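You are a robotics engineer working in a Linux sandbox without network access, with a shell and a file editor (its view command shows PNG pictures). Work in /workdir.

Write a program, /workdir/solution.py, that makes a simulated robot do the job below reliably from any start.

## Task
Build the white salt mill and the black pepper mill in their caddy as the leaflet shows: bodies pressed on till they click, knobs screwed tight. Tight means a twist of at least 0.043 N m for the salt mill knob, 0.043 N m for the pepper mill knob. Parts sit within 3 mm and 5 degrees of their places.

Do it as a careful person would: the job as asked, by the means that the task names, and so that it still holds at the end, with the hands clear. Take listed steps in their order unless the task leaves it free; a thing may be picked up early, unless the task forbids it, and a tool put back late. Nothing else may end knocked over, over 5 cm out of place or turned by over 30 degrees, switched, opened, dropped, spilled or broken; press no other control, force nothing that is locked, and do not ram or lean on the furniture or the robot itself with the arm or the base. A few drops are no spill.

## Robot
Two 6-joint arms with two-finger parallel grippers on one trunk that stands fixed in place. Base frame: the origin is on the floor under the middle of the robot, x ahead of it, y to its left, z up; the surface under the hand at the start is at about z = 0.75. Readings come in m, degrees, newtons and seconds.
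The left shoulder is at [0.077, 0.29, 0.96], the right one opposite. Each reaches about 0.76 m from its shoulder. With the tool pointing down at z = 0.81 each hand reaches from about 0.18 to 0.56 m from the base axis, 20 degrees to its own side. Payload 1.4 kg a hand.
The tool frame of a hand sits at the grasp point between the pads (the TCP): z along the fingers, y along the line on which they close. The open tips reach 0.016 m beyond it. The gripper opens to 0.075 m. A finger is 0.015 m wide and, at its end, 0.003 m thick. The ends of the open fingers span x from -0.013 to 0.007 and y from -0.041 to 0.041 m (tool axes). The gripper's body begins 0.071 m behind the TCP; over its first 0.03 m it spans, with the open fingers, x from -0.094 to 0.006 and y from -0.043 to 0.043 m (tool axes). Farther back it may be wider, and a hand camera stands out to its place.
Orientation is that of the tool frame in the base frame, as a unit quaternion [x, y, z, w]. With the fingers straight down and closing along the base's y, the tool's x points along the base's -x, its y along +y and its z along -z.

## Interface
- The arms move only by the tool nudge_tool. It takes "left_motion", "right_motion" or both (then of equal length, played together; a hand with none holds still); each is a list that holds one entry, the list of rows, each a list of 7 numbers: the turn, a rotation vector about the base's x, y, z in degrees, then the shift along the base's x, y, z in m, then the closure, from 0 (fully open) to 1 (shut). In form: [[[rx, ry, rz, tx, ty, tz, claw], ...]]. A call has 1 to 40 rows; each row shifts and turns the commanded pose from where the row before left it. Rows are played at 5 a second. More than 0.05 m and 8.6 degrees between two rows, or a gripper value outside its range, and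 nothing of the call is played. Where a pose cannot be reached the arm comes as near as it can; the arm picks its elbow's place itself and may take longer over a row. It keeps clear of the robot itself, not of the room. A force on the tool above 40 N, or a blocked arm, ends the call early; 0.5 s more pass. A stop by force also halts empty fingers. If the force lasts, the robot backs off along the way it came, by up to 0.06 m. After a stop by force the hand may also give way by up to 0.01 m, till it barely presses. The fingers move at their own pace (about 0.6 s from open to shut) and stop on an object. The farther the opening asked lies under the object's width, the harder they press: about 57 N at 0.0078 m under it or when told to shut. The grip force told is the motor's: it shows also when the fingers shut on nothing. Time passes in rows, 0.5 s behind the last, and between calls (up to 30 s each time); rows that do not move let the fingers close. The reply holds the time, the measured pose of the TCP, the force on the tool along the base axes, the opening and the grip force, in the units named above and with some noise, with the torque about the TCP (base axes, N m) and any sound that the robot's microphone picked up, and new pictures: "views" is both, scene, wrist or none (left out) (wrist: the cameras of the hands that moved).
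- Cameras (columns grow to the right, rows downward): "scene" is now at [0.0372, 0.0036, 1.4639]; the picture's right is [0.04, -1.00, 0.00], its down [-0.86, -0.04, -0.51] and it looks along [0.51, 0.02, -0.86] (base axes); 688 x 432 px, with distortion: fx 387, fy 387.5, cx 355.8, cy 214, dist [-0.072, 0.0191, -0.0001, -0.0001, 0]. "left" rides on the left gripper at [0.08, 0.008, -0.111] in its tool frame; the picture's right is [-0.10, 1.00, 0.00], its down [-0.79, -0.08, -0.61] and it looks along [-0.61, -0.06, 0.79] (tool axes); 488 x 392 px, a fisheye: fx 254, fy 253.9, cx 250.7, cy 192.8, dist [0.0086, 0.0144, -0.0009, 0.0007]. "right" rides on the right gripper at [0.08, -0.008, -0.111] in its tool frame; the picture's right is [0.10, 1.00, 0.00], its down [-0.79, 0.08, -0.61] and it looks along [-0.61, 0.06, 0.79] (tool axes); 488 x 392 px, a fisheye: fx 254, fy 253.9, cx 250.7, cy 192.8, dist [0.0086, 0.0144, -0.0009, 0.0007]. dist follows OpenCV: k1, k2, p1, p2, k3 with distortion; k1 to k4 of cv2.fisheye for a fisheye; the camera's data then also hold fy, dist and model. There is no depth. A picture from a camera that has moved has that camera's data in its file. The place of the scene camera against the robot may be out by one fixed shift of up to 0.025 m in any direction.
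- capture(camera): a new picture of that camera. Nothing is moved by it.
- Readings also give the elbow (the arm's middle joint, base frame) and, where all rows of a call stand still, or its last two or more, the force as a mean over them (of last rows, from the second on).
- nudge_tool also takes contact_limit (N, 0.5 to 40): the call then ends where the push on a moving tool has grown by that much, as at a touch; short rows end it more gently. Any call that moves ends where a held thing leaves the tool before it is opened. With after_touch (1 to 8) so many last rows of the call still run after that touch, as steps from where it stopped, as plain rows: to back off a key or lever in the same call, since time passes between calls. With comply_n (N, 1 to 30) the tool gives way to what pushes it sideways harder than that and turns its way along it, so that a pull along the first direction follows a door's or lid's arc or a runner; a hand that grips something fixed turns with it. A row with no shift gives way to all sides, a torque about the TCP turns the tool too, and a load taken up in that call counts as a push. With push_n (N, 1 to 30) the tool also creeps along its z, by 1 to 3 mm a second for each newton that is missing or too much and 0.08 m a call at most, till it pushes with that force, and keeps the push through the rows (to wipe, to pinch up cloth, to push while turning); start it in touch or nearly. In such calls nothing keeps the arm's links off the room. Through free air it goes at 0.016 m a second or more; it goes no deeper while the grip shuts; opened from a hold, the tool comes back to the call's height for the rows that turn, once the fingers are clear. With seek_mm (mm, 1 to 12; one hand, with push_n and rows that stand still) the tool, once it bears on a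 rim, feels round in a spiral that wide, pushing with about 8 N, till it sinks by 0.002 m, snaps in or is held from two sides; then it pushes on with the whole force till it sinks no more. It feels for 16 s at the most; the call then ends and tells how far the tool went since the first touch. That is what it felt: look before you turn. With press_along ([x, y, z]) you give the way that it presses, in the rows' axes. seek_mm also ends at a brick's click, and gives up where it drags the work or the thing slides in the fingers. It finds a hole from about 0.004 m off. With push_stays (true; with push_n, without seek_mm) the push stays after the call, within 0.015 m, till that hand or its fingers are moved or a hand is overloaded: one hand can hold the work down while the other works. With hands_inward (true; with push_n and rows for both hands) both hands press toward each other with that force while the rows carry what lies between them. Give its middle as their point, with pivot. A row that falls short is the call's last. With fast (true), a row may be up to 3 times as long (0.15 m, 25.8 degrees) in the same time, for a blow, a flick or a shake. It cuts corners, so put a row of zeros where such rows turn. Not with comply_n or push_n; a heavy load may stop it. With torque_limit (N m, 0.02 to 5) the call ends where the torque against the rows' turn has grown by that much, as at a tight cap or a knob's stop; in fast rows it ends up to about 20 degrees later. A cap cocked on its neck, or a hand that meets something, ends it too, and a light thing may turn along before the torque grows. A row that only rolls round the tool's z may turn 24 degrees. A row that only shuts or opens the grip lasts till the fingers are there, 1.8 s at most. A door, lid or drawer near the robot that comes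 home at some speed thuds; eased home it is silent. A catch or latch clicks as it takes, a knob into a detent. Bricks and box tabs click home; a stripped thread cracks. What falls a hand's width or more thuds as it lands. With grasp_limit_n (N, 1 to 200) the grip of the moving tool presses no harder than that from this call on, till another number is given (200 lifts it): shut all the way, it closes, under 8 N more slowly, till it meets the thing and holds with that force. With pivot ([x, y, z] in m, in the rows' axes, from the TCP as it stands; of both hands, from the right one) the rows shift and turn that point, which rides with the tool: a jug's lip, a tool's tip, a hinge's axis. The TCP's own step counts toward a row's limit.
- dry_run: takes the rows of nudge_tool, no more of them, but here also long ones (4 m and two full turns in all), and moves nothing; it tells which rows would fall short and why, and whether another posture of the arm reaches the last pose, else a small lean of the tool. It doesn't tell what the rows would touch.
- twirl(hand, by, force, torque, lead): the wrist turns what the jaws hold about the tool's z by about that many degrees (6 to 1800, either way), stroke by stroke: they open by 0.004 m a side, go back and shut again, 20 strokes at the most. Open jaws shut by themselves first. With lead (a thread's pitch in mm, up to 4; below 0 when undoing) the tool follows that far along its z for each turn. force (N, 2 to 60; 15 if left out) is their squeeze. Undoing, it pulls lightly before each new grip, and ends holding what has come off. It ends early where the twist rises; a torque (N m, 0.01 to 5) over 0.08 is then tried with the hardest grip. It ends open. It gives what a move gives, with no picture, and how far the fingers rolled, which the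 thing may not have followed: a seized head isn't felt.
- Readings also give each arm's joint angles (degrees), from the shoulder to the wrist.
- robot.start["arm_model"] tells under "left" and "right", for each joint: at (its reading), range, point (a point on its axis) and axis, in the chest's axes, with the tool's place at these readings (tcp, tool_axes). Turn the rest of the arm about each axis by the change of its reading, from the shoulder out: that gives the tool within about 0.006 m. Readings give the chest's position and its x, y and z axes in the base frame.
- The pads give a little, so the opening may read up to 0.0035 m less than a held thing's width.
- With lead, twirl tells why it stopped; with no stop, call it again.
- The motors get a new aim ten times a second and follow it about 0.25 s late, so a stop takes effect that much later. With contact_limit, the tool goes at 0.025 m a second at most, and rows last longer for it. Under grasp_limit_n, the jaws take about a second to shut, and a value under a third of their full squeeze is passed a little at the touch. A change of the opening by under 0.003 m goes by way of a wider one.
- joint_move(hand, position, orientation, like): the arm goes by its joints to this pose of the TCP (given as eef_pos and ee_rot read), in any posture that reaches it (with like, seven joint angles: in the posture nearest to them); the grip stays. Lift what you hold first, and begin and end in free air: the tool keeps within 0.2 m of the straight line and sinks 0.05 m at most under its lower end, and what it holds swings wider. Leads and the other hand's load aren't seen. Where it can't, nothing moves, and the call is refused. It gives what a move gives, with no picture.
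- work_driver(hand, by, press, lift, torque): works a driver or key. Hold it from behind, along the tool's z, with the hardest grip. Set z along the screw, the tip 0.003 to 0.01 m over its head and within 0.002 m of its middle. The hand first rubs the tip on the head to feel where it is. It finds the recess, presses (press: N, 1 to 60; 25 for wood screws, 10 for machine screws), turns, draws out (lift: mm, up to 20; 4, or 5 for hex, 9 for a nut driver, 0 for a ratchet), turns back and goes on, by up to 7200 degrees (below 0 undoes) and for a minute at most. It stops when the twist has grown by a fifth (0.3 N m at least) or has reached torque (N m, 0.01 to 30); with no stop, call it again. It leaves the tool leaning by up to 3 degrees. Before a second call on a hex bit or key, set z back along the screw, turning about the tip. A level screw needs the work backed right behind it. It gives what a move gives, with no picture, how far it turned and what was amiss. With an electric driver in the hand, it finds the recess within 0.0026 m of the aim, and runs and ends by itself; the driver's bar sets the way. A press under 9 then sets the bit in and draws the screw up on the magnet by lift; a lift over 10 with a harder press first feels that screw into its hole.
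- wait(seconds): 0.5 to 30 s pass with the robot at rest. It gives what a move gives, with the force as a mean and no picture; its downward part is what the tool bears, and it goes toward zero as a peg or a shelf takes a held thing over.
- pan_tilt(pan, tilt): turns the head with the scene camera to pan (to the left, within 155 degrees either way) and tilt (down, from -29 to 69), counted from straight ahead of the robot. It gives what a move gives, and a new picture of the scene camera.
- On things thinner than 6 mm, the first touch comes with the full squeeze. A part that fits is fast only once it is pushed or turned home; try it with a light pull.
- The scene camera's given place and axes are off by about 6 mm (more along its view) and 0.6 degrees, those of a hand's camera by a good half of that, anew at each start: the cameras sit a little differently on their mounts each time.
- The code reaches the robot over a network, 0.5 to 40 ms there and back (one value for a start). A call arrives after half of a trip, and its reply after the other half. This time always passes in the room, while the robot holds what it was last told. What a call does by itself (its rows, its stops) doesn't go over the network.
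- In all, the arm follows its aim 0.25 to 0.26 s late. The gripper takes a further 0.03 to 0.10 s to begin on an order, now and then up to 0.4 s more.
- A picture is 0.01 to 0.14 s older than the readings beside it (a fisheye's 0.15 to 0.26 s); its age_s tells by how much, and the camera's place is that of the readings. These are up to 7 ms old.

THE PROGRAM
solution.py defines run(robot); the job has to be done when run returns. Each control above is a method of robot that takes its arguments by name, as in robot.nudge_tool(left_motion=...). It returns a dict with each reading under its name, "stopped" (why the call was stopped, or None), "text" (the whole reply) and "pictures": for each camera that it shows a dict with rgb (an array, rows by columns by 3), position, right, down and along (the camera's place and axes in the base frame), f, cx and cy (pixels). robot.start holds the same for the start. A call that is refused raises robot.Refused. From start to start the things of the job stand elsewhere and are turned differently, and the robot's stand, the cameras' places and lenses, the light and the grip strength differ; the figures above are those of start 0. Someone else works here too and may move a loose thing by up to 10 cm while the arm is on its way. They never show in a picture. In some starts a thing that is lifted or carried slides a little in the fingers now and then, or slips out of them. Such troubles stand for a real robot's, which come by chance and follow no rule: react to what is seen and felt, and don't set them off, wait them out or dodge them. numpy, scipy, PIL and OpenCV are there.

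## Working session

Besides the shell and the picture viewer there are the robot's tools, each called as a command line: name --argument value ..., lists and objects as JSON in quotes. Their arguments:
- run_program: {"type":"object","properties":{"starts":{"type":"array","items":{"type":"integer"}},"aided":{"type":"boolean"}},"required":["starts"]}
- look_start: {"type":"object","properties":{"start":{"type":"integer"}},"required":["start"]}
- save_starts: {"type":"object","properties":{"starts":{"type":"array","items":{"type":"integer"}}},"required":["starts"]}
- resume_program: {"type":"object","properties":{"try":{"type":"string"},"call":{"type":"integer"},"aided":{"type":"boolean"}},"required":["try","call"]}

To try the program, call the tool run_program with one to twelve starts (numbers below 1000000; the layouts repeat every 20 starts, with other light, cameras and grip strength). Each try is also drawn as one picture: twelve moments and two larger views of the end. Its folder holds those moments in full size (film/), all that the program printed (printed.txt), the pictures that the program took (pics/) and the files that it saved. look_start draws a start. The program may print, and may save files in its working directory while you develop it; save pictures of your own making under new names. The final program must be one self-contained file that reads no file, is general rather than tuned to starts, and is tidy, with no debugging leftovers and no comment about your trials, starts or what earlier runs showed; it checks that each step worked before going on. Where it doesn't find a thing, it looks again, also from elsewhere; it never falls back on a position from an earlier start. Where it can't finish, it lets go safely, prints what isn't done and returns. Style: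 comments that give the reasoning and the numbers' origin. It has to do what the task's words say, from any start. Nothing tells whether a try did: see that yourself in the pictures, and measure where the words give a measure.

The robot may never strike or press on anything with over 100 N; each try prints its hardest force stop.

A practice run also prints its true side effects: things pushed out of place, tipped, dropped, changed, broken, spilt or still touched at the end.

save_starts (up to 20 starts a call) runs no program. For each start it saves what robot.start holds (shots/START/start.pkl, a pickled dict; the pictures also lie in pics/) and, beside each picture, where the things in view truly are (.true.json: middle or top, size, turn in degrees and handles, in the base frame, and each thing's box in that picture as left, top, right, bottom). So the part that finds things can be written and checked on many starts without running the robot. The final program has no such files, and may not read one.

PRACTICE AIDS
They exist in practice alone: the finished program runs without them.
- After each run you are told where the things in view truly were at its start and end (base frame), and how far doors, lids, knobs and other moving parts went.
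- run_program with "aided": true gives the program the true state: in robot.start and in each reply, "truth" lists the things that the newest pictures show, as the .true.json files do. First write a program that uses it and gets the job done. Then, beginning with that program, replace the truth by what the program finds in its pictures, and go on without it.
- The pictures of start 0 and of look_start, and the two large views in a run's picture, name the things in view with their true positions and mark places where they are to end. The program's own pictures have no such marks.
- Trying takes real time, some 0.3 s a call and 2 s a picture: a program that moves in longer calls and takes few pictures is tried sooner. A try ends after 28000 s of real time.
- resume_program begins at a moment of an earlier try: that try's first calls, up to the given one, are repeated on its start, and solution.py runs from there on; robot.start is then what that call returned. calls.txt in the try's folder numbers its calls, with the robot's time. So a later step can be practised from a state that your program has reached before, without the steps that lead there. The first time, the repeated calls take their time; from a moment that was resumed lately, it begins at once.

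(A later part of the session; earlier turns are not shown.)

```bash
cd /workdir; cat src/p4_arm.py src/p6_plan.py
```

```text
# ---------------------------------------------------------------- an arm

class Arm:
    """One arm: where its tool truly is, given the readings, and how to bring it somewhere.

    The readings come from the motors. The true pose differs by an offset of each joint, a sag
    in proportion to its load, its play, and the seat of the arm's base; all are states of the
    belief, learnt from the hand's pictures. "drift" takes up the rest near the present posture.
    """

    # As the readings show: how far each joint trails its aim by friction (the shoulder the more,
    # the more it bears), how far it hangs, how exactly it comes to rest (it slips in jumps),
    # and its stiffness in N m a radian.
    FRICTION = np.array([0.2, 0.35, 0.4, 0.56, 0.42, 0.4]) * DEG
    BY_LOAD, HANG = np.array([0, 0.07, 0, 0, 0, 0]) * DEG, np.array([0, 0.15, 0, 0.1, 0.05, 0]) * DEG
    SCATTER = np.array([0.1, 0.17, 0.25, 0.17, 0.13, 0.13]) * DEG
    STIFFNESS = np.array([80, 80, 80, 10, 10, 10])
    DRIFT = np.array([0.07, 0.08, 0.1, 0.12, 0.12, 0.12]) * DEG

    def __init__(self, belief, name, reply):
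        self.belief, self.name, self.side = belief, name, SIDE[name]
        self.base = Frame(belief, None, shoulder(self.side), np.eye(3), spread(10, np.array([0.3, 1.0, 0.2])))
        self.offset = belief.add(np.full(6, 2.0 * DEG))
        self.sag = belief.add(np.array([0, 0.2, 0.2, 0.8, 0.8, 0.3]) * DEG)
        self.play = belief.add(np.array([0.25, 0.05, 0.05, 0.1, 0.15, 0.15]) * DEG)
        self.drift = belief.add(self.DRIFT)
        # The camera's given place, and the given doubt of it.
        self.camera = Frame(belief, self, [0.0804, 0.008 * self.side, -0.1113],
                            rz((90 + 5.6 * self.side) * DEG) @ rx(-37.74 * DEG), spread(3, 0.3))
        self.fingers = Thing(belief, "fingers")
        self.fingers.attach(self, np.zeros(3), np.eye(3), np.zeros(6))
        self.q, self.flank, self.closure, self.held = None, np.zeros(6), 0.0, None
        self.resting = self.steadying = False
        self.trail, self.run, self.meant = np.zeros((2, 6)), np.zeros(6), np.zeros(6)
        self.read(reply)
        self.aim = self.read_pose

    def read(self, reply):
        """Take the readings: the joint angles are given to 0.1 degrees, the TCP more finely."""
        angles = np.array(reply[self.name + "_joint angles"])[[0, 1, 3, 4, 5, 6]]
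        q = (angles - [0, 0, 90, 90, 90, 0]) * [-self.side, 1, 1, 1, self.side, self.side] * DEG
        self.read_pose = (np.array(reply[self.name + "_eef_pos"]),
                          Rotation.from_quat(reply[self.name + "_ee_rot"]).as_matrix())
        p, R, points, axes = forward(self.side, q)
        weights = 0.06 * DEG / spread(0.1, 0.05)
        J = np.c_[np.cross(axes, p - points), axes].T * weights[:, None]
        miss = np.r_[self.read_pose[0] - p, turn_vector(self.read_pose[1] @ R.T)] * weights
        q += np.linalg.solve(J.T @ J + np.eye(6), J.T @ miss)
        if self.q is not None:
            moved = q - self.q
            self.flank = np.clip(self.flank + moved / (0.3 * DEG) * (np.abs(moved) > 0.08 * DEG), -1, 1)
            self.belief.fade(self.drift, np.exp(-np.linalg.norm(moved) / 0.35 - 0.01), self.DRIFT)
        self.q, self.loads = q, weight_torques(*forward(self.side, q))
        self.opening = reply[self.name + "_grip_width"]
        self.force = np.array(reply.get(self.name + "_mean force", reply[self.name + "_force"]))
        self.moment = np.array(reply[self.name + "_moment"])

    def bent(self, loads, flank):
        x = self.belief.x
        return x[self.offset] + x[self.sag] * loads + x[self.play] * flank + x[self.drift]

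    def posture(self):
        return self.q + self.bent(self.loads, self.flank)

    def chain(self, posture=None):
        p, R, points, axes = forward(self.side, self.posture() if posture is None else posture)
        origin, seat = self.base.pose()
        root = shoulder(self.side)
        return origin + seat @ (p - root), seat @ R, origin + (points - root) @ seat.T, axes @ seat.T

    def pose(self):
        return self.chain()[:2]

    def twists(self):
        _, _, points, axes = self.chain()
        J, G = np.c_[np.cross(points, axes), axes].T, self.base.twists()
        G[:, self.offset] = G[:, self.drift] = J
        G[:, self.sag], G[:, self.play] = J * self.loads, J * self.flank
        return G

    def posture_for(self, p, R):
        """The true joint angles for a true pose, or for arrays of poses."""
        origin, seat = self.base.pose()
        return inverse(self.side, (p - origin) @ seat + shoulder(self.side), seat.T @ R)

    def leeway(self, posture):
        """Both the true joints and their readings must keep off the stops."""
        return np.minimum(leeway(posture), leeway(posture - self.bent(self.loads, self.flank)))

    def reading_for(self, posture):
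        loads = weight_torques(*forward(self.side, posture))
        q = posture - self.bent(loads, self.flank)
        # A joint that turns back first crosses its play.
        return posture - self.bent(loads, np.clip(self.flank + (q - self.q) / (0.6 * DEG), -1, 1))

    def line(self, p, R, step=0.02):
        """Postures along the straight way from here to a pose, as far as the arm reaches."""
        p0, R0 = self.pose()
        swing = turn_vector(R @ R0.T)
        n = int(max(np.linalg.norm(p - p0) / step, np.linalg.norm(swing) / (6 * DEG))) + 1
        # The last steps are shorter, so that the arm doesn't overshoot.
        shares = np.r_[1:n, n - 0.4, n - 0.13, n] / n if step > 0.006 else np.r_[1:n + 1] / n
        path = np.array([self.posture_for(p0 + (p - p0) * k, turn(swing * k) @ R0) for k in shares])
        return path[np.cumsum(self.leeway(path) < min(-3 * DEG, self.leeway(self.posture()))) == 0]

    def trimmed(self, p, R, point, limits):
        """The posture nearest to a pose that a small move can be trusted to reach, or None if
        staying is as good. Each joint that moves adds its scatter, so few are moved. The miss
        is taken at a point of the tool frame and measured in limits (shift and turn)."""
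        origin, axes, points, hinges = self.chain()
        J = np.c_[np.cross(hinges, origin + axes @ point - points), hinges].T / limits[:, None]
        miss = np.r_[p - origin + (R - axes) @ point, turn_vector(R @ axes.T)] / limits
        best, least = None, miss @ miss
        for moved in list(product((0, 1), repeat=6))[1:]:
            step = np.linalg.solve((J * moved).T @ (J * moved) + np.eye(6) / (8 * DEG) ** 2, (J * moved).T @ miss)
            cost = np.sum((J @ step - miss) ** 2) + np.sum((J * moved * self.SCATTER) ** 2)
            if cost < least and self.leeway(self.posture() + step) > -3 * DEG:
                best, least = self.posture() + step, cost
        return best

    def friction(self):
        return self.FRICTION + self.BY_LOAD * np.abs(self.loads)

    def rows(self, path, push=0.0, point=np.zeros(3)):
        """Rows for nudge_tool through postures. Each moving joint is aimed beyond its waypoint
        by its friction; a joint that has nowhere to go is aimed where it stands. For a downward
        push (N, one value or one for each posture) at a point of the tool frame, each joint is
        aimed farther by what it yields, so that the soft wrist doesn't turn it sideways."""
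        rows, last, run = [], self.q, np.zeros(6)
        for posture, force in zip(path, np.broadcast_to(push, len(path))):
            q = self.reading_for(posture)
            moving = np.abs(q - last) > 0.07 * DEG
            step = moving * (q - last)
            run, last = step + run * (run * step >= 0), last + step
            p, R, points, axes = forward(self.side, q)
            friction = self.FRICTION + self.BY_LOAD * np.abs(weight_torques(p, R, points, axes))
            give = -force * np.cross(axes, p + R @ point - points)[:, 2] / self.STIFFNESS
            trail = self.trail[(run > 0).astype(int), range(6)]
            way = np.where(run != 0, np.sign(run), np.clip(give / (0.3 * DEG), -1, 1))
            rows += self.aim_at(q + way * (friction + trail) - self.HANG + give)
            self.run, self.meant = run, q
        return rows

    def learn_trail(self):
        """After a move through free air: note how far the joints that ran stopped short."""
        k = np.nonzero(np.abs(self.run) > 1.5 * DEG)[0]
        short = np.sign(self.run) * np.clip(self.meant - self.q, -0.6 * DEG, 0.6 * DEG)
        self.trail[(self.run[k] > 0).astype(int), k] += 0.4 * short[k]
        self.trail = np.clip(self.trail, -0.6 * self.FRICTION, 1.2 * self.FRICTION)

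    def aim_at(self, q):
        """Rows that bring the aim to these joint angles. The robot takes shifts to 0.1 mm, so
        they are rounded here, or the aim would wander unnoticed."""
        start, goal = inverse(self.side, *self.aim), np.clip(q, LOWEST + 0.3 * DEG, HIGHEST - 0.3 * DEG)
        start = self.q if np.isnan(start).any() else start
        for n in range(1 + int(np.abs(goal - start).max() / (8 * DEG)), 200):
            steps, (p, R) = [], self.aim
            for k in range(1, n + 1):
                place, axes = forward(self.side, start + (goal - start) * k / n)[:2]
                steps.append(np.r_[(turn_vector(axes @ R.T) / DEG).round(2), (place - p).round(4)])
                p, R = p + steps[-1][3:], turn(steps[-1][:3] * DEG) @ R
            if (np.linalg.norm(np.reshape(steps, (-1, 2, 3)), axis=2) < [8.4, 0.048]).all():
                break
        self.aim = p, R
        return [[*map(float, step), self.closure] for step in steps]

    def lag(self):
        """How far the joints are from their aim, beyond what friction explains."""
        return np.nan_to_num(np.max(np.abs(inverse(self.side, *self.aim) - self.q) - self.friction()))

    def open_to(self, width):
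        self.closure = float(np.clip(1 - width / 0.075, 0, 1))

    def still(self, count):
        return [[0.0] * 6 + [self.closure]] * count

    def pieces(self, posture=None, opening=None):
        """The whole arm as convex sets of points in the room; its links are about 0.09 m thick."""
        p, R, points, _ = self.chain(posture)
        middles = np.vstack([np.linspace(a, b, 4, endpoint=False) for a, b in zip(points[1:4], points[2:5])] + [points[4]])
        balls = middles[:, None] + 0.047 * unit(box(-1, 1, -1, 1, -1, 1, 1))
        return [placed(X, p, R) for X in hand_pieces(opening or self.opening)] + [np.vstack(pair) for pair in zip(balls, balls[1:])]

    def mask(self, view):
        """Leave the hand's own fingers, carriage and body out of its picture."""
        p, R = self.pose()
        for side in (-1, 1):
            corners = np.vstack([FINGER, FINGER_ROOT])
            view.cover(finger_points(corners, self.opening, side) @ R.T + p, 3)
        for y0, y1, x, z in ((-0.07, 0.07, 0.007, -0.069), (-0.04, 0.023, 0.009, -0.064)):
            ys = np.linspace(y0, y1, 9) if x < 0.01 else (np.linspace(y0, y1, 9) + self.opening / 2) * self.side
            view.cover(np.array([(x, y, depth) for y in ys for depth in (z, -0.16)]) @ R.T + p, 3)


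# ---------------------------------------------------------------- keeping clear

REST = np.array([0.2, 0.33, 1.0])  # the left hand's resting place, out of the head's view


class Room:
    """A height map of all that stands on the table, swollen by several margins."""

    CELL, CORNER, CELLS = 2 * MM, np.array([-0.1, -0.9]), (550, 900)
    MARGINS = np.array([0, 4, 8, 14, 22, 32]) * MM

    def __init__(self, clutter, things, pieces=()):
        self.map = clutter.copy()
        for X in pieces:
            self.raise_to(X)
        for thing in things:
            p, R = thing.pose()
            if isinstance(thing.shape, Slab):
                self.raise_to(thing.shape.rows[:, :3] @ R.T + p)
                continue
            for z in np.linspace(0, thing.shape.height, int(thing.shape.height / 0.006) + 2):
                # A thin rod counts as thicker, so that it can't slip between the hand's points.
                self.raise_to((OUTWARD[::8] * max(thing.shape.radius_at(z), 0.006) + UP * z) @ R.T + p)
        discs = (cv2.getStructuringElement(cv2.MORPH_ELLIPSE, (2 * round(m / self.CELL) + 1,) * 2) for m in self.MARGINS)
        self.levels = np.stack([cv2.dilate(self.map, disc) for disc in discs], axis=-1)

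    @classmethod
    def cell(cls, X):
        return np.clip((X[..., :2] - cls.CORNER) / cls.CELL + 0.5, 0, np.subtract(cls.CELLS, 1)).astype(np.int32)

    def raise_to(self, X):
        cells = self.cell(X)
        low, high = cells.min(axis=0), cells.max(axis=0) + 1
        inside = cv2.fillConvexPoly(np.zeros(high - low, np.uint8), cv2.convexHull((cells - low)[:, ::-1].copy()), 1)
        patch = self.map[low[0]:high[0], low[1]:high[1]]
        np.maximum(patch, inside * np.float32(X[:, 2].max()), out=patch)

    def clearance(self, X):
        """The least gap of each set of points (the last axis but one) to any thing."""
        cells = self.cell(X)
        above = (X[..., 2:].astype(np.float32) - self.levels[cells[..., 0], cells[..., 1]]).min(axis=-2)
        return np.minimum(above, self.MARGINS).max(axis=-1)


def robot_gap(arm, X):
    """The gap of sets of points to the trunk and to the other hand at its resting place."""
    x, y = X[..., 0], X[..., 1] * arm.side
    return np.minimum(np.hypot(x, y) - 0.13, np.hypot(x - REST[0] + 0.02, y + REST[1]) - 0.12).min(axis=-1)


def link_cloud(points):
    """Points under the wrist and the forearm, which are about 0.09 m thick."""
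    middles = np.vstack([np.linspace(points[2], points[3], 6), points[4:5]])
    return (middles[:, None] + 0.045 * np.vstack([OUTWARD[::16] * 0.8 - UP * 0.6, -UP])).reshape(-1, 3)


def route(arm, goal, room):
    """Postures from here to the goal posture, by way of one or two raised ones, spaced by how
    near they pass to anything; None if no way is clear."""
    cloud = hand_cloud(round(max(arm.opening, 0.075 * (1 - arm.closure)), 3))
    if arm.held:
        cloud = np.vstack([cloud, placed(arm.held.shape.cloud(), *arm.held.local())])

    def survey(postures):
        chains = [arm.chain(q) for q in postures]
        X = np.array([np.vstack([placed(cloud, p, R), link_cloud(points)]) for p, R, points, _ in chains])
        return X, np.min([room.clearance(X), robot_gap(arm, X), X[..., 2].min(axis=1) - TABLE], axis=0)

    def leg(a, b):
        span = np.abs(b - a) @ [0.5, 0.45, 0.35, 0.25, 0.18, 0.12]
        gaps = survey(np.linspace(a, b, int(span / 0.025) + 2))[1]
        return span * (1 + 12 * np.mean((1 - gaps / 0.032) ** 2)) + 100 * (gaps.min() < least)

    def raised(q):
        """Postures above q with the same pitch of the hand, as far as the wrist allows."""
        tucks = np.array([(25, -25), (5, -5), (0, -25), (-15, 20)]) * DEG
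        choices = [q[1:3] + share * (tuck - q[1:3]) for tuck in tucks for share in (0.3, 0.6, 1)]
        choices += [q[1:3] + np.array(step) * DEG for step in ((-7, 0), (-15, 0), (-8, -12), (-18, -18), (-28, 0))]
        out = np.array([[q[0], a, b, min(q[1:4].sum() - a - b, -9 * DEG), *q[4:]] for a, b in choices])
        return [q, *out[arm.leeway(out) > 2 * DEG]]

    start = arm.posture()
    least = min(0.008, survey([start, goal])[1].min() - MM)
    ups, downs = ([(leg(end, q), q) for q in raised(end)] for end in (start, goal))
    ways = sorted((c + d + np.abs(b - a) @ [0.5, 0.45, 0.35, 0.25, 0.18, 0.12], i, j)
                  for i, (c, a) in enumerate(ups) for j, (d, b) in enumerate(downs))
    best, corners = 100, None
    for bound, i, j in ways:
        if bound >= best:
            break
        cost = ups[i][0] + downs[j][0] + leg(ups[i][1], downs[j][1])
        if cost < best:
            best, corners = 0.95 * cost, [start, ups[i][1], downs[j][1], goal]
    if corners is None:
        return None
    # The arm trails its rows and so cuts corners by about half a row: rows are short where it
    # is tight, and toward the end, so that the arm comes to rest without swinging.
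    fine = np.vstack([np.linspace(a, b, int(np.abs(b - a).max() / DEG) + 2) for a, b in zip(corners, corners[1:])])
    X, gaps = survey(fine)
    steps = np.linalg.norm(np.diff(X[:, :len(cloud)], axis=0), axis=2).max(axis=1)
    to_go = np.cumsum(steps[::-1])[::-1]
    pace = np.minimum(np.clip(1.5 * gaps[1:], 0.012, 0.05), 0.012 + 0.5 * to_go)
    clock = np.r_[0, np.cumsum(np.maximum(steps / pace, np.abs(np.diff(fine, axis=0)).max(axis=1) / (7 * DEG)) + 1e-9)]
    ticks = np.linspace(0, clock[-1], int(clock[-1]) + 2)[1:]
    return np.stack([np.interp(ticks, clock, joint) for joint in fine.T], axis=1)


# ---------------------------------------------------------------- choosing a grip

YAWS = np.arange(48) * 7.5 * DEG
SPINS = np.array([rz(a) for a in YAWS])
LEANS = np.arange(-35, 61, 5) * DEG
PAD = np.array([0, 0, 0.008])  # the middle of the pads' square ends, in the tool frame


def grip_on(kind, lean):
    """A part's pose in the tool frame when the fingers lean so to its axis, with their lowest
    corner at the part's grip height."""
    height = PARTS[kind].grip + 0.0065 * np.cos(lean) + 0.0068 * abs(np.sin(lean))
    axes = attitude(0, lean).T
    return PAD - height * axes[:, 2], axes


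def tool_at(grip, p, R):
    """The tool's pose that gives a gripped part this pose (or these poses)."""
    axes = R @ grip[1].T
    return p - axes @ grip[0], axes


class Stand:
    """A place where the hand takes or leaves a part: its lower end is at p, turned by each of
    turns, and it goes straight through the given heights over p. The whole hand must keep off
    the room; what the part sits on or slides over (own) only concerns the hand's body."""

    def __init__(self, p, turns, rises, opening, room, own=None):
        self.p, self.turns, self.rises, self.room, self.own = p, turns, np.array(rises), room, own
        self.cloud = hand_cloud(opening)

    def costs(self, arm, grip):
        """How awkward each turn is; infinite where the hand can't reach or hasn't room."""
        places, axes = tool_at(grip, self.p, self.turns)
        places = places + UP * self.rises[:, None, None]
        postures = arm.posture_for(places, np.broadcast_to(axes, (*places.shape, 3)))
        spare = arm.leeway(postures).min(axis=0)
        costs, k = np.full(len(axes), np.inf), np.nonzero(spare > 1.5 * DEG)[0]
        if len(k):
            X = placed(self.cloud, places[:, k], axes[k])
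            body = X[0][:, self.cloud[:, 2] < -0.06]
            gap = np.min([*self.room.clearance(X), robot_gap(arm, body), body[..., 2].min(axis=-1) - TABLE - 0.004], axis=0)
            if self.own:
                gap = np.minimum(gap, 2 * self.own.clearance(body))
            cost = (2 * np.maximum(1 - spare[k] / (12 * DEG), 0) ** 2 + 3 * np.maximum(1 - gap / 0.022, 0) ** 2
                    + 0.12 * postures[0, k, 5] ** 2)
            costs[k] = np.where(gap > 0.0035, cost, np.inf)
        return costs

    def table(self, arms, kind, leans=LEANS):
        """The costs for each arm, lean and turn."""
        return np.array([[self.costs(arm, grip_on(kind, lean)) for lean in leans] for arm in arms])


def best_grip(pick, put):
    """From two tables: the least cost of one grip for both places, its arm and lean, and the
    turns at the two places, as indices. A steep hand is stiffer and sees the fit from above."""
    costs = pick.min(axis=2) + put.min(axis=2) + 0.3 * (LEANS / (40 * DEG)) ** 2
    k = np.unravel_index(costs.argmin(), costs.shape)
    return costs[k], *k, pick[k].argmin(), put[k].argmin()


def over_span(table, count):
    """The cost of turning from each turn through the next count steps clockwise."""
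    return np.max([np.roll(table, k, axis=-1) for k in range(count + 1)], axis=0)


def widest_stroke(table):
    """The lean, first turn and number of steps of the widest easy stroke in one arm's table."""
    for count in range(24, 1, -1):
        costs = over_span(table, count) + 0.3 * (LEANS[:, None] / (40 * DEG)) ** 2
        lean, first = np.unravel_index(costs.argmin(), costs.shape)
        if costs[lean, first] < 1.2 + 6 / count:
            return lean, first, count
    return 0, 0, 0
```

```bash
cd /workdir; cat src/p7_hands.py src/p9_job.py
```

```text
# ---------------------------------------------------------------- moving, taking and leaving

class Setback(Exception):
    """A step didn't work out as planned; the job goes on from what is then seen."""


class Hands(World):
    def room(self, without=()):
        things = [t for t in self.things if t.known and t not in without and not isinstance(t.parent, Arm)]
        return Room(self.clutter, things, [X for arm in self.arms.values() if arm.steadying for X in arm.pieces()])

    def look(self, arm, rows=(), free=True):
        """Play rows, come to rest, and learn from the hand's picture."""
        self.play(arm, [*rows, *arm.still(2)], views="wrist")
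        if free and arm.lag() > 1.2 * DEG:
            self.play(arm, arm.still(4), views="wrist")
        if free and rows:
            arm.learn_trail()
        return self.see(arm)

    def way_to(self, arm, p, R):
        """Rows that bring the hand through free air to a pose."""
        other = self.other(arm)
        if not (other.resting or other.steadying):
            self.rest(other)
        goal = arm.posture_for(p, R)
        path = route(arm, goal, self.room()) if arm.leeway(goal) > -2 * DEG else None
        if path is None:
            raise Setback(f"no clear way for the {arm.name} hand")
        arm.resting = False
        return arm.rows(path)

    def rest(self, arm):
        path = route(arm, arm.posture_for(REST * [1, arm.side, 1], DOWN), self.room())
        if path is None:
            raise Setback(f"no clear way back for the {arm.name} hand")
        self.play(arm, arm.rows(path))
        arm.resting = True

    def rise(self, arm, by):
        p, R = arm.pose()
        return self.look(arm, arm.rows(arm.line(p + UP * by, R, step=0.011)))

    def steer(self, arm, goal, point, limits, tries=4):
        """Correct the tool's pose toward goal() till the miss at a point of the tool frame is
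        within limits, or as small as it gets; returns that miss."""
        for left in range(tries, -1, -1):
            (p, R), (origin, axes) = goal(), arm.pose()
            miss = np.r_[origin - p + (axes - R) @ point, turn_vector(axes @ R.T)]
            posture = arm.trimmed(p, R, point, limits)
            if not left or posture is None or np.linalg.norm(miss / limits) < 1.3:
                return miss
            self.play(arm, arm.rows([posture]))

    def surround(self, arm, thing, grip, spin, opening):
        """Bring the open fingers down round a part, with the hand turned by spin."""
        def goal(rise=0.0):
            return tool_at(grip, thing.pose()[0] + UP * rise, spin)

        arm.open_to(opening)
        if self.look(arm, self.way_to(arm, *goal(0.045))).get(thing, 1) < 0.3:
            raise Setback(f"the {thing.name} isn't where it was")
        if self.look(arm, arm.rows(arm.line(*goal(0.005), step=0.013))).get(thing, 1) < 0.3:
            raise Setback(f"the {thing.name} isn't between the fingers")
        self.steer(arm, goal, PAD, spread(0.9, 2), 3)

    def shut(self, arm, thing, force):
        arm.open_to(0)
        self.play(arm, arm.still(4), grasp_limit_n=force)
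        # The pads give, so the opening reads up to 3.5 mm under the width.
        if abs(arm.opening - PARTS[thing.kind].width + 0.001) > 0.0035:
            raise Setback(f"the fingers didn't close on the {thing.name}")

    def take(self, arm, thing, grip, spin):
        """Grip a part and lift it a little."""
        part = PARTS[thing.kind]
        self.surround(arm, thing, grip, spin, part.width + 0.022)
        self.shut(arm, thing, part.force)
        # The fingers centre the part and square it to their faces.
        (p, R), (origin, axes) = thing.pose(), arm.pose()
        p, R = (p - origin) @ axes, axes.T @ R
        height = (PAD - p) @ R[:, 2]
        middle = (p + height * R[:, 2]) * [1, 0, 1]
        R = turn_onto(R[:, 2], unit(R[:, 2] * [1, 0, 1])) @ R
        thing.attach(arm, middle - height * R[:, 2], R, spread(np.array([1.0, 0.4, 0.8]), np.array([0.5, 1.0, 0.3])))
        arm.held = thing
        self.rise(arm, 0.035)

    def upright(self, arm, p, heading):
        """The tool pose that holds the part in the hand upright on p, with the hand so turned."""
        place, axes = arm.held.local()
        R = rz(heading) @ turn_onto(DOWN @ axes[:, 2], UP) @ DOWN
        return p - R @ place, R

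    def press(self, arm, force):
        """Push the held part down where it stands, and ease off again."""
        posture, point = arm.posture(), arm.held.local()[0]
        self.play(arm, arm.rows([posture] * 4, force * np.array([0.4, 0.8, 1, 1]), point))

    def let_go(self, arm, gap=0.012):
        """Take the strain off the joints first, or the hand would spring aside as it opens."""
        rows = arm.rows([arm.posture()]) + arm.still(1)
        arm.open_to(arm.opening + gap)
        self.play(arm, rows + arm.still(2))
        arm.held = None


# ---------------------------------------------------------------- the job

PITCH = 0.8 * MM
TIGHT = 0.043


class Job(Hands):
    # ------------------------------------------------ places

    def part(self, mill, kind):
        return next(t for t in self.things if (t.mill, t.kind) == (mill, kind))

    def axis(self, mill, height=0.0):
        """The point of a mill's axis this high over its foot's lower end."""
        foot = self.part(mill, "foot")
        if foot.home:
            return foot.pose()[0] + UP * height
        caddy = self.part(None, "caddy")
        p, R = caddy.pose()
        return p + R @ [*caddy.shape.wells[MILLS.index(mill)], caddy.shape.floor + height]

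    def tip(self, mill, height):
        """The point this high on the upright through the shaft's tip."""
        p, R = self.part(mill, "shaft").pose()
        return p + R[:, 2] * SHAPES["shaft"].height + UP * (height - TIP)

    def built(self, mill):
        return [t for t in self.things if t.mill == mill and t.home] + [self.part(None, "caddy")]

    def pick_table(self, thing, p):
        opening = min(PARTS[thing.kind].width + 0.022, 0.075)
        return Stand(p, SPINS, (0, 0.02, 0.045), opening, self.room([thing])).table(self.arms.values(), thing.kind)

    def mill_table(self, thing, rises, opening, leans=LEANS):
        own = self.built(thing.mill)
        stand = Stand(self.axis(thing.mill), SPINS, rises, opening, self.room([thing, *own]), Room(self.clutter, own))
        return stand.table(self.arms.values(), thing.kind, leans)

    # ------------------------------------------------ bringing a part to its mill

    def fetch(self, thing):
        """Take a part with a grip that also suits its mill; returns the arm. Where there is
        none, the part is first set down at a place that is handier."""
        part, arms = PARTS[thing.kind], list(self.arms.values())
        pick = self.pick_table(thing, thing.pose()[0])
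        put = self.mill_table(thing, np.linspace(part.seat, part.high, 4), part.width + 0.012)
        if thing.kind == "head":
            put = over_span(put, 9)
        cost, hand, lean, first, last = best_grip(pick, put)
        if cost > 3 and thing.kind != "shaft" and self.hand_over(thing, pick, put, cost):
            cost, hand, lean, first, last = best_grip(self.pick_table(thing, thing.pose()[0]), put)
        if np.isinf(cost):
            raise Setback(f"no grip brings the {thing.name} to its mill")
        self.take(arms[hand], thing, grip_on(thing.kind, LEANS[lean]), SPINS[first])
        self.heading = YAWS[last]
        return arms[hand]

    def hand_over(self, thing, pick, put, cost):
        """Move a part to a free place on the table, if that makes its way easier than cost."""
        places = np.array([(x, y, TABLE) for x in np.arange(0.27, 0.56, 0.035) for y in np.arange(-0.25, 0.26, 0.035)])
        places = places[self.room([thing]).clearance(places[:, None] + OUTWARD[::8] * 0.03 + UP * 0.003) >= 0.022]
        best = None
        for p in sorted(places, key=lambda p: np.hypot(p[0] - 0.36, p[1] - 0.2 * thing.pose()[0][1]))[:14]:
            table = self.pick_table(thing, p)
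            plan = best_grip(pick, table)
            total = plan[0] + best_grip(table, put)[0] + 1.5
            if total < cost:
                cost, best = total, (p, *plan[1:])
        if best is None:
            return False
        p, hand, lean, first, last = best
        arm = list(self.arms.values())[hand]
        self.take(arm, thing, grip_on(thing.kind, LEANS[lean]), SPINS[first])
        self.heading = YAWS[last]
        self.carry(arm, p + UP * 0.03)
        self.lower(arm, p + UP * 0.006)
        self.lower(arm, p - UP * 0.002, touch=True)
        p = thing.pose()[0]
        self.let_go(arm, 0.02)
        thing.attach(None, [*p[:2], TABLE], np.eye(3), spread(np.array([1.5, 1.5, 0]), 0))
        self.rise(arm, 0.045)
        return True

    def carry(self, arm, p):
        self.look(arm, self.way_to(arm, *self.upright(arm, p, self.heading)))

    def lower(self, arm, p, touch=False):
        """Bring the held part straight to p; slowly where it may touch something."""
        path = arm.line(*self.upright(arm, p, self.heading), step=0.003 if touch else 0.011)
        return self.look(arm, arm.rows(path), free=not touch)

    def aim(self, arm, place, across=0.5):
        limits = spread(np.array([across, across, 1.5]), np.array([1.2, 1.2, 3]))
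        self.steer(arm, lambda: self.upright(arm, place(), self.heading), arm.held.local()[0], limits)

    def height(self, thing):
        return thing.pose()[0][2] - self.axis(thing.mill)[2]

    def enter(self, arm, line, mouth, depth):
        """Line the held part up over a narrow mouth at this height on line(mill, height), and
        lower it in by depth. If it lands on the rim it is lifted and lined up anew."""
        thing = arm.held
        for _ in range(7):
            self.lower(arm, line(thing.mill, mouth + 0.005))
            self.aim(arm, lambda: line(thing.mill, mouth + 0.003))
            self.lower(arm, line(thing.mill, mouth - depth), touch=True)
            if self.height(thing) < mouth - depth / 2:
                return
            self.stir(thing.mill)
        raise Setback(f"the {thing.name} doesn't go in")

    def stir(self, mill):
        """A touch may shift a mill in its well, and the caddy on the table."""
        self.belief.loosen(self.part(mill, "foot").block, spread(np.array([0.5, 0.5, 0]), 0) * self.part(mill, "foot").home)
        self.belief.loosen(self.part(None, "caddy").block, spread(np.array([0.3, 0.3, 0]), np.array([0, 0, 0.3])))

    def leave(self, arm, play, rise, gap=0.012):
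        """Let go of a part on its seat, where it has this much play (mm), and draw the hand up."""
        thing, height = arm.held, self.height(arm.held)
        p, seat = thing.pose()[0], PARTS[thing.kind].seat
        self.let_go(arm, gap)
        if thing.kind == "foot":
            thing.attach(None, [*p[:2], p[2] - height], np.eye(3), spread(np.array([play, play, 0.3]), 0))
        else:
            tilt = np.array([0.3, 0.3, 0]) * (thing.kind == "shaft")
            thing.attach(self.part(thing.mill, "foot"), UP * max(seat, min(height, seat + 0.0045) * (thing.kind == "knob")),
                         np.eye(3), spread(np.array([play, play, 0.4]), tilt))
        thing.home = True
        self.stir(thing.mill)
        return self.rise(arm, rise)

    # ------------------------------------------------ the leaflet's steps

    def fit_foot(self, arm, mill):
        self.enter(arm, self.axis, 0.006, 0.007)
        self.leave(arm, 1.0, 0.04)

    def fit_shaft(self, arm, mill):
        self.enter(arm, self.axis, 0.0146, 0.007)
        self.lower(arm, self.axis(mill, 0.004), touch=True)
        self.leave(arm, 0.3, 0.085, 0.022)

    def fit_ring(self, arm, mill):
        self.aim(arm, lambda: self.tip(mill, TIP + 0.01), 1.5)
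        self.lower(arm, self.axis(mill, 0.085))
        self.lower(arm, self.axis(mill, 0.036))
        self.enter(arm, self.axis, 0.0196, 0.005)
        self.leave(arm, 0.5, 0.13)

    def fit_spring(self, arm, mill):
        self.enter(arm, self.tip, TIP, 0.006)
        self.lower(arm, self.axis(mill, 0.11))
        self.lower(arm, self.axis(mill, 0.07))
        self.lower(arm, self.axis(mill, 0.033))
        self.leave(arm, 1.2, 0.12)

    def fit_body(self, arm, mill):
        self.aim(arm, lambda: self.tip(mill, TIP + 0.01), 1.5)
        self.lower(arm, self.axis(mill, 0.085))
        self.heard = ""
        self.enter(arm, self.axis, 0.03, 0.009)
        self.lower(arm, self.axis(mill, 0.012), touch=True)
        for force in (4, 9, 15):
            self.press(arm, force)
            if "snap" in self.heard or "click" in self.heard:
                break
        else:
            raise Setback(f"the {mill} body didn't click")
        self.leave(arm, 0.2, 0.065)

    def fit_head(self, arm, mill):
        head = arm.held
        self.enter(arm, self.tip, TIP, 0.007)
        for step in (0, 1, 1, 1, -0.5, -1, -1):
            if step:
                self.heading -= step * 22.5 * DEG
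                self.play(arm, arm.rows(arm.line(*self.upright(arm, self.tip(mill, 0.124), self.heading))))
                self.aim(arm, lambda: self.tip(mill, 0.123), 0.8)
            self.lower(arm, self.tip(mill, 0.113), touch=True)
            if self.height(head) < 0.117:
                break
        else:
            raise Setback(f"the {mill} head doesn't go over the shaft's square")
        self.enter(arm, self.axis, 0.1, 0.007)
        self.press(arm, 2)
        self.leave(arm, 0.5, 0.055)

    def fit_knob(self, arm, mill):
        self.enter(arm, self.tip, TIP, 0.007)
        self.press(arm, 2)
        self.leave(arm, 0.5, 0.04)

    # ------------------------------------------------ screwing

    def knob_table(self, knob):
        return self.mill_table(knob, PARTS["knob"].seat + np.array([0, 0.02, 0.05]), 0.03)

    def start_strokes(self, arm, knob, stroke):
        lean, first, count = stroke
        if not count:
            raise Setback(f"no room to turn the {knob.name}")
        self.grip, self.headings = grip_on("knob", LEANS[lean]), YAWS[first] - YAWS[:count + 1]
        self.surround(arm, knob, self.grip, SPINS[first], 0.03)

    def swing(self, arm, knob, headings, push=0.0):
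        """Rows that swing the hand round the knob's axis."""
        path = [arm.posture_for(*tool_at(self.grip, knob.pose()[0], rz(a))) for a in headings]
        return arm.rows(path, push, self.grip[0])

    def swing_back(self, arm, knob):
        self.look(arm, self.swing(arm, knob, self.headings[-2::-1]))
        self.steer(arm, lambda: tool_at(self.grip, knob.pose()[0], rz(self.headings[0])), PAD, spread(1.0, 3), 2)

    def run_down(self, mill):
        """Turn the knob down its thread with one hand. Once it is down the head turns along."""
        knob = self.part(mill, "knob")
        strokes = [widest_stroke(table) for table in self.knob_table(knob)]
        arm, stroke = max(zip(self.arms.values(), strokes), key=lambda pair: pair[1][2] - 4 * pair[0].resting)
        self.start_strokes(arm, knob, stroke)
        sweep = self.headings[0] - self.headings[-1]
        count = int(np.ceil(1.15 * 0.0055 / PITCH * 2 * np.pi / sweep))
        for k in range(count):
            if k:
                self.swing_back(arm, knob)
            self.shut(arm, knob, 12)
            self.play(arm, self.swing(arm, knob, self.headings[1:], 1.5))
            self.let_go(arm, 0.010)
            knob.p[2] = max(knob.p[2] - 0.9 * PITCH * sweep / (2 * np.pi), PARTS["knob"].seat)
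            self.belief.loosen(knob.block, spread(np.array([0.1, 0.1, 0.15]), 0))
            self.stir(mill)
        self.rise(arm, 0.05)

    def plan_tightening(self, mill):
        """The best pair: one hand lying nearly level round the head, the other turning the knob."""
        head, knob, arms = self.part(mill, "head"), self.part(mill, "knob"), list(self.arms.values())
        leans, own = np.array([70, 80, 90]) * DEG, self.built(mill)
        tables = self.mill_table(head, PARTS["head"].seat + np.array([0, 0.02, 0.05]), 0.07, leans)
        plans = []
        for holder, table in zip(arms, tables):
            # It is least in the way when it points at the other arm's shoulder.
            way = shoulder(-holder.side) - head.pose()[0]
            table = table + 0.5 * wrap(YAWS - np.arctan2(way[1], way[0])) ** 2
            for costs, lean in zip(table, leans):
                if np.isinf(costs.min()):
                    continue
                grip, spin = grip_on("head", lean), SPINS[costs.argmin()]
                pieces = holder.pieces(holder.posture_for(*tool_at(grip, head.pose()[0], spin)), 0.05)
                room = Room(self.clutter, [t for t in self.things if t.known and t not in own], pieces)
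                stand = Stand(knob.pose()[0], SPINS, (0, 0.02, 0.05), 0.03, room, Room(self.clutter, own))
                stroke = widest_stroke(stand.table([self.other(holder)], "knob")[0])
                plans.append((min(stroke[2], 10) - 2 * costs.min() - 0.5 * abs(LEANS[stroke[0]]) / (10 * DEG), holder, grip, spin, stroke))
        if not plans:
            raise Setback(f"no hand can hold the {head.name}")
        return max(plans, key=lambda plan: plan[0])[1:]


MILLS = ("salt", "pepper")
```

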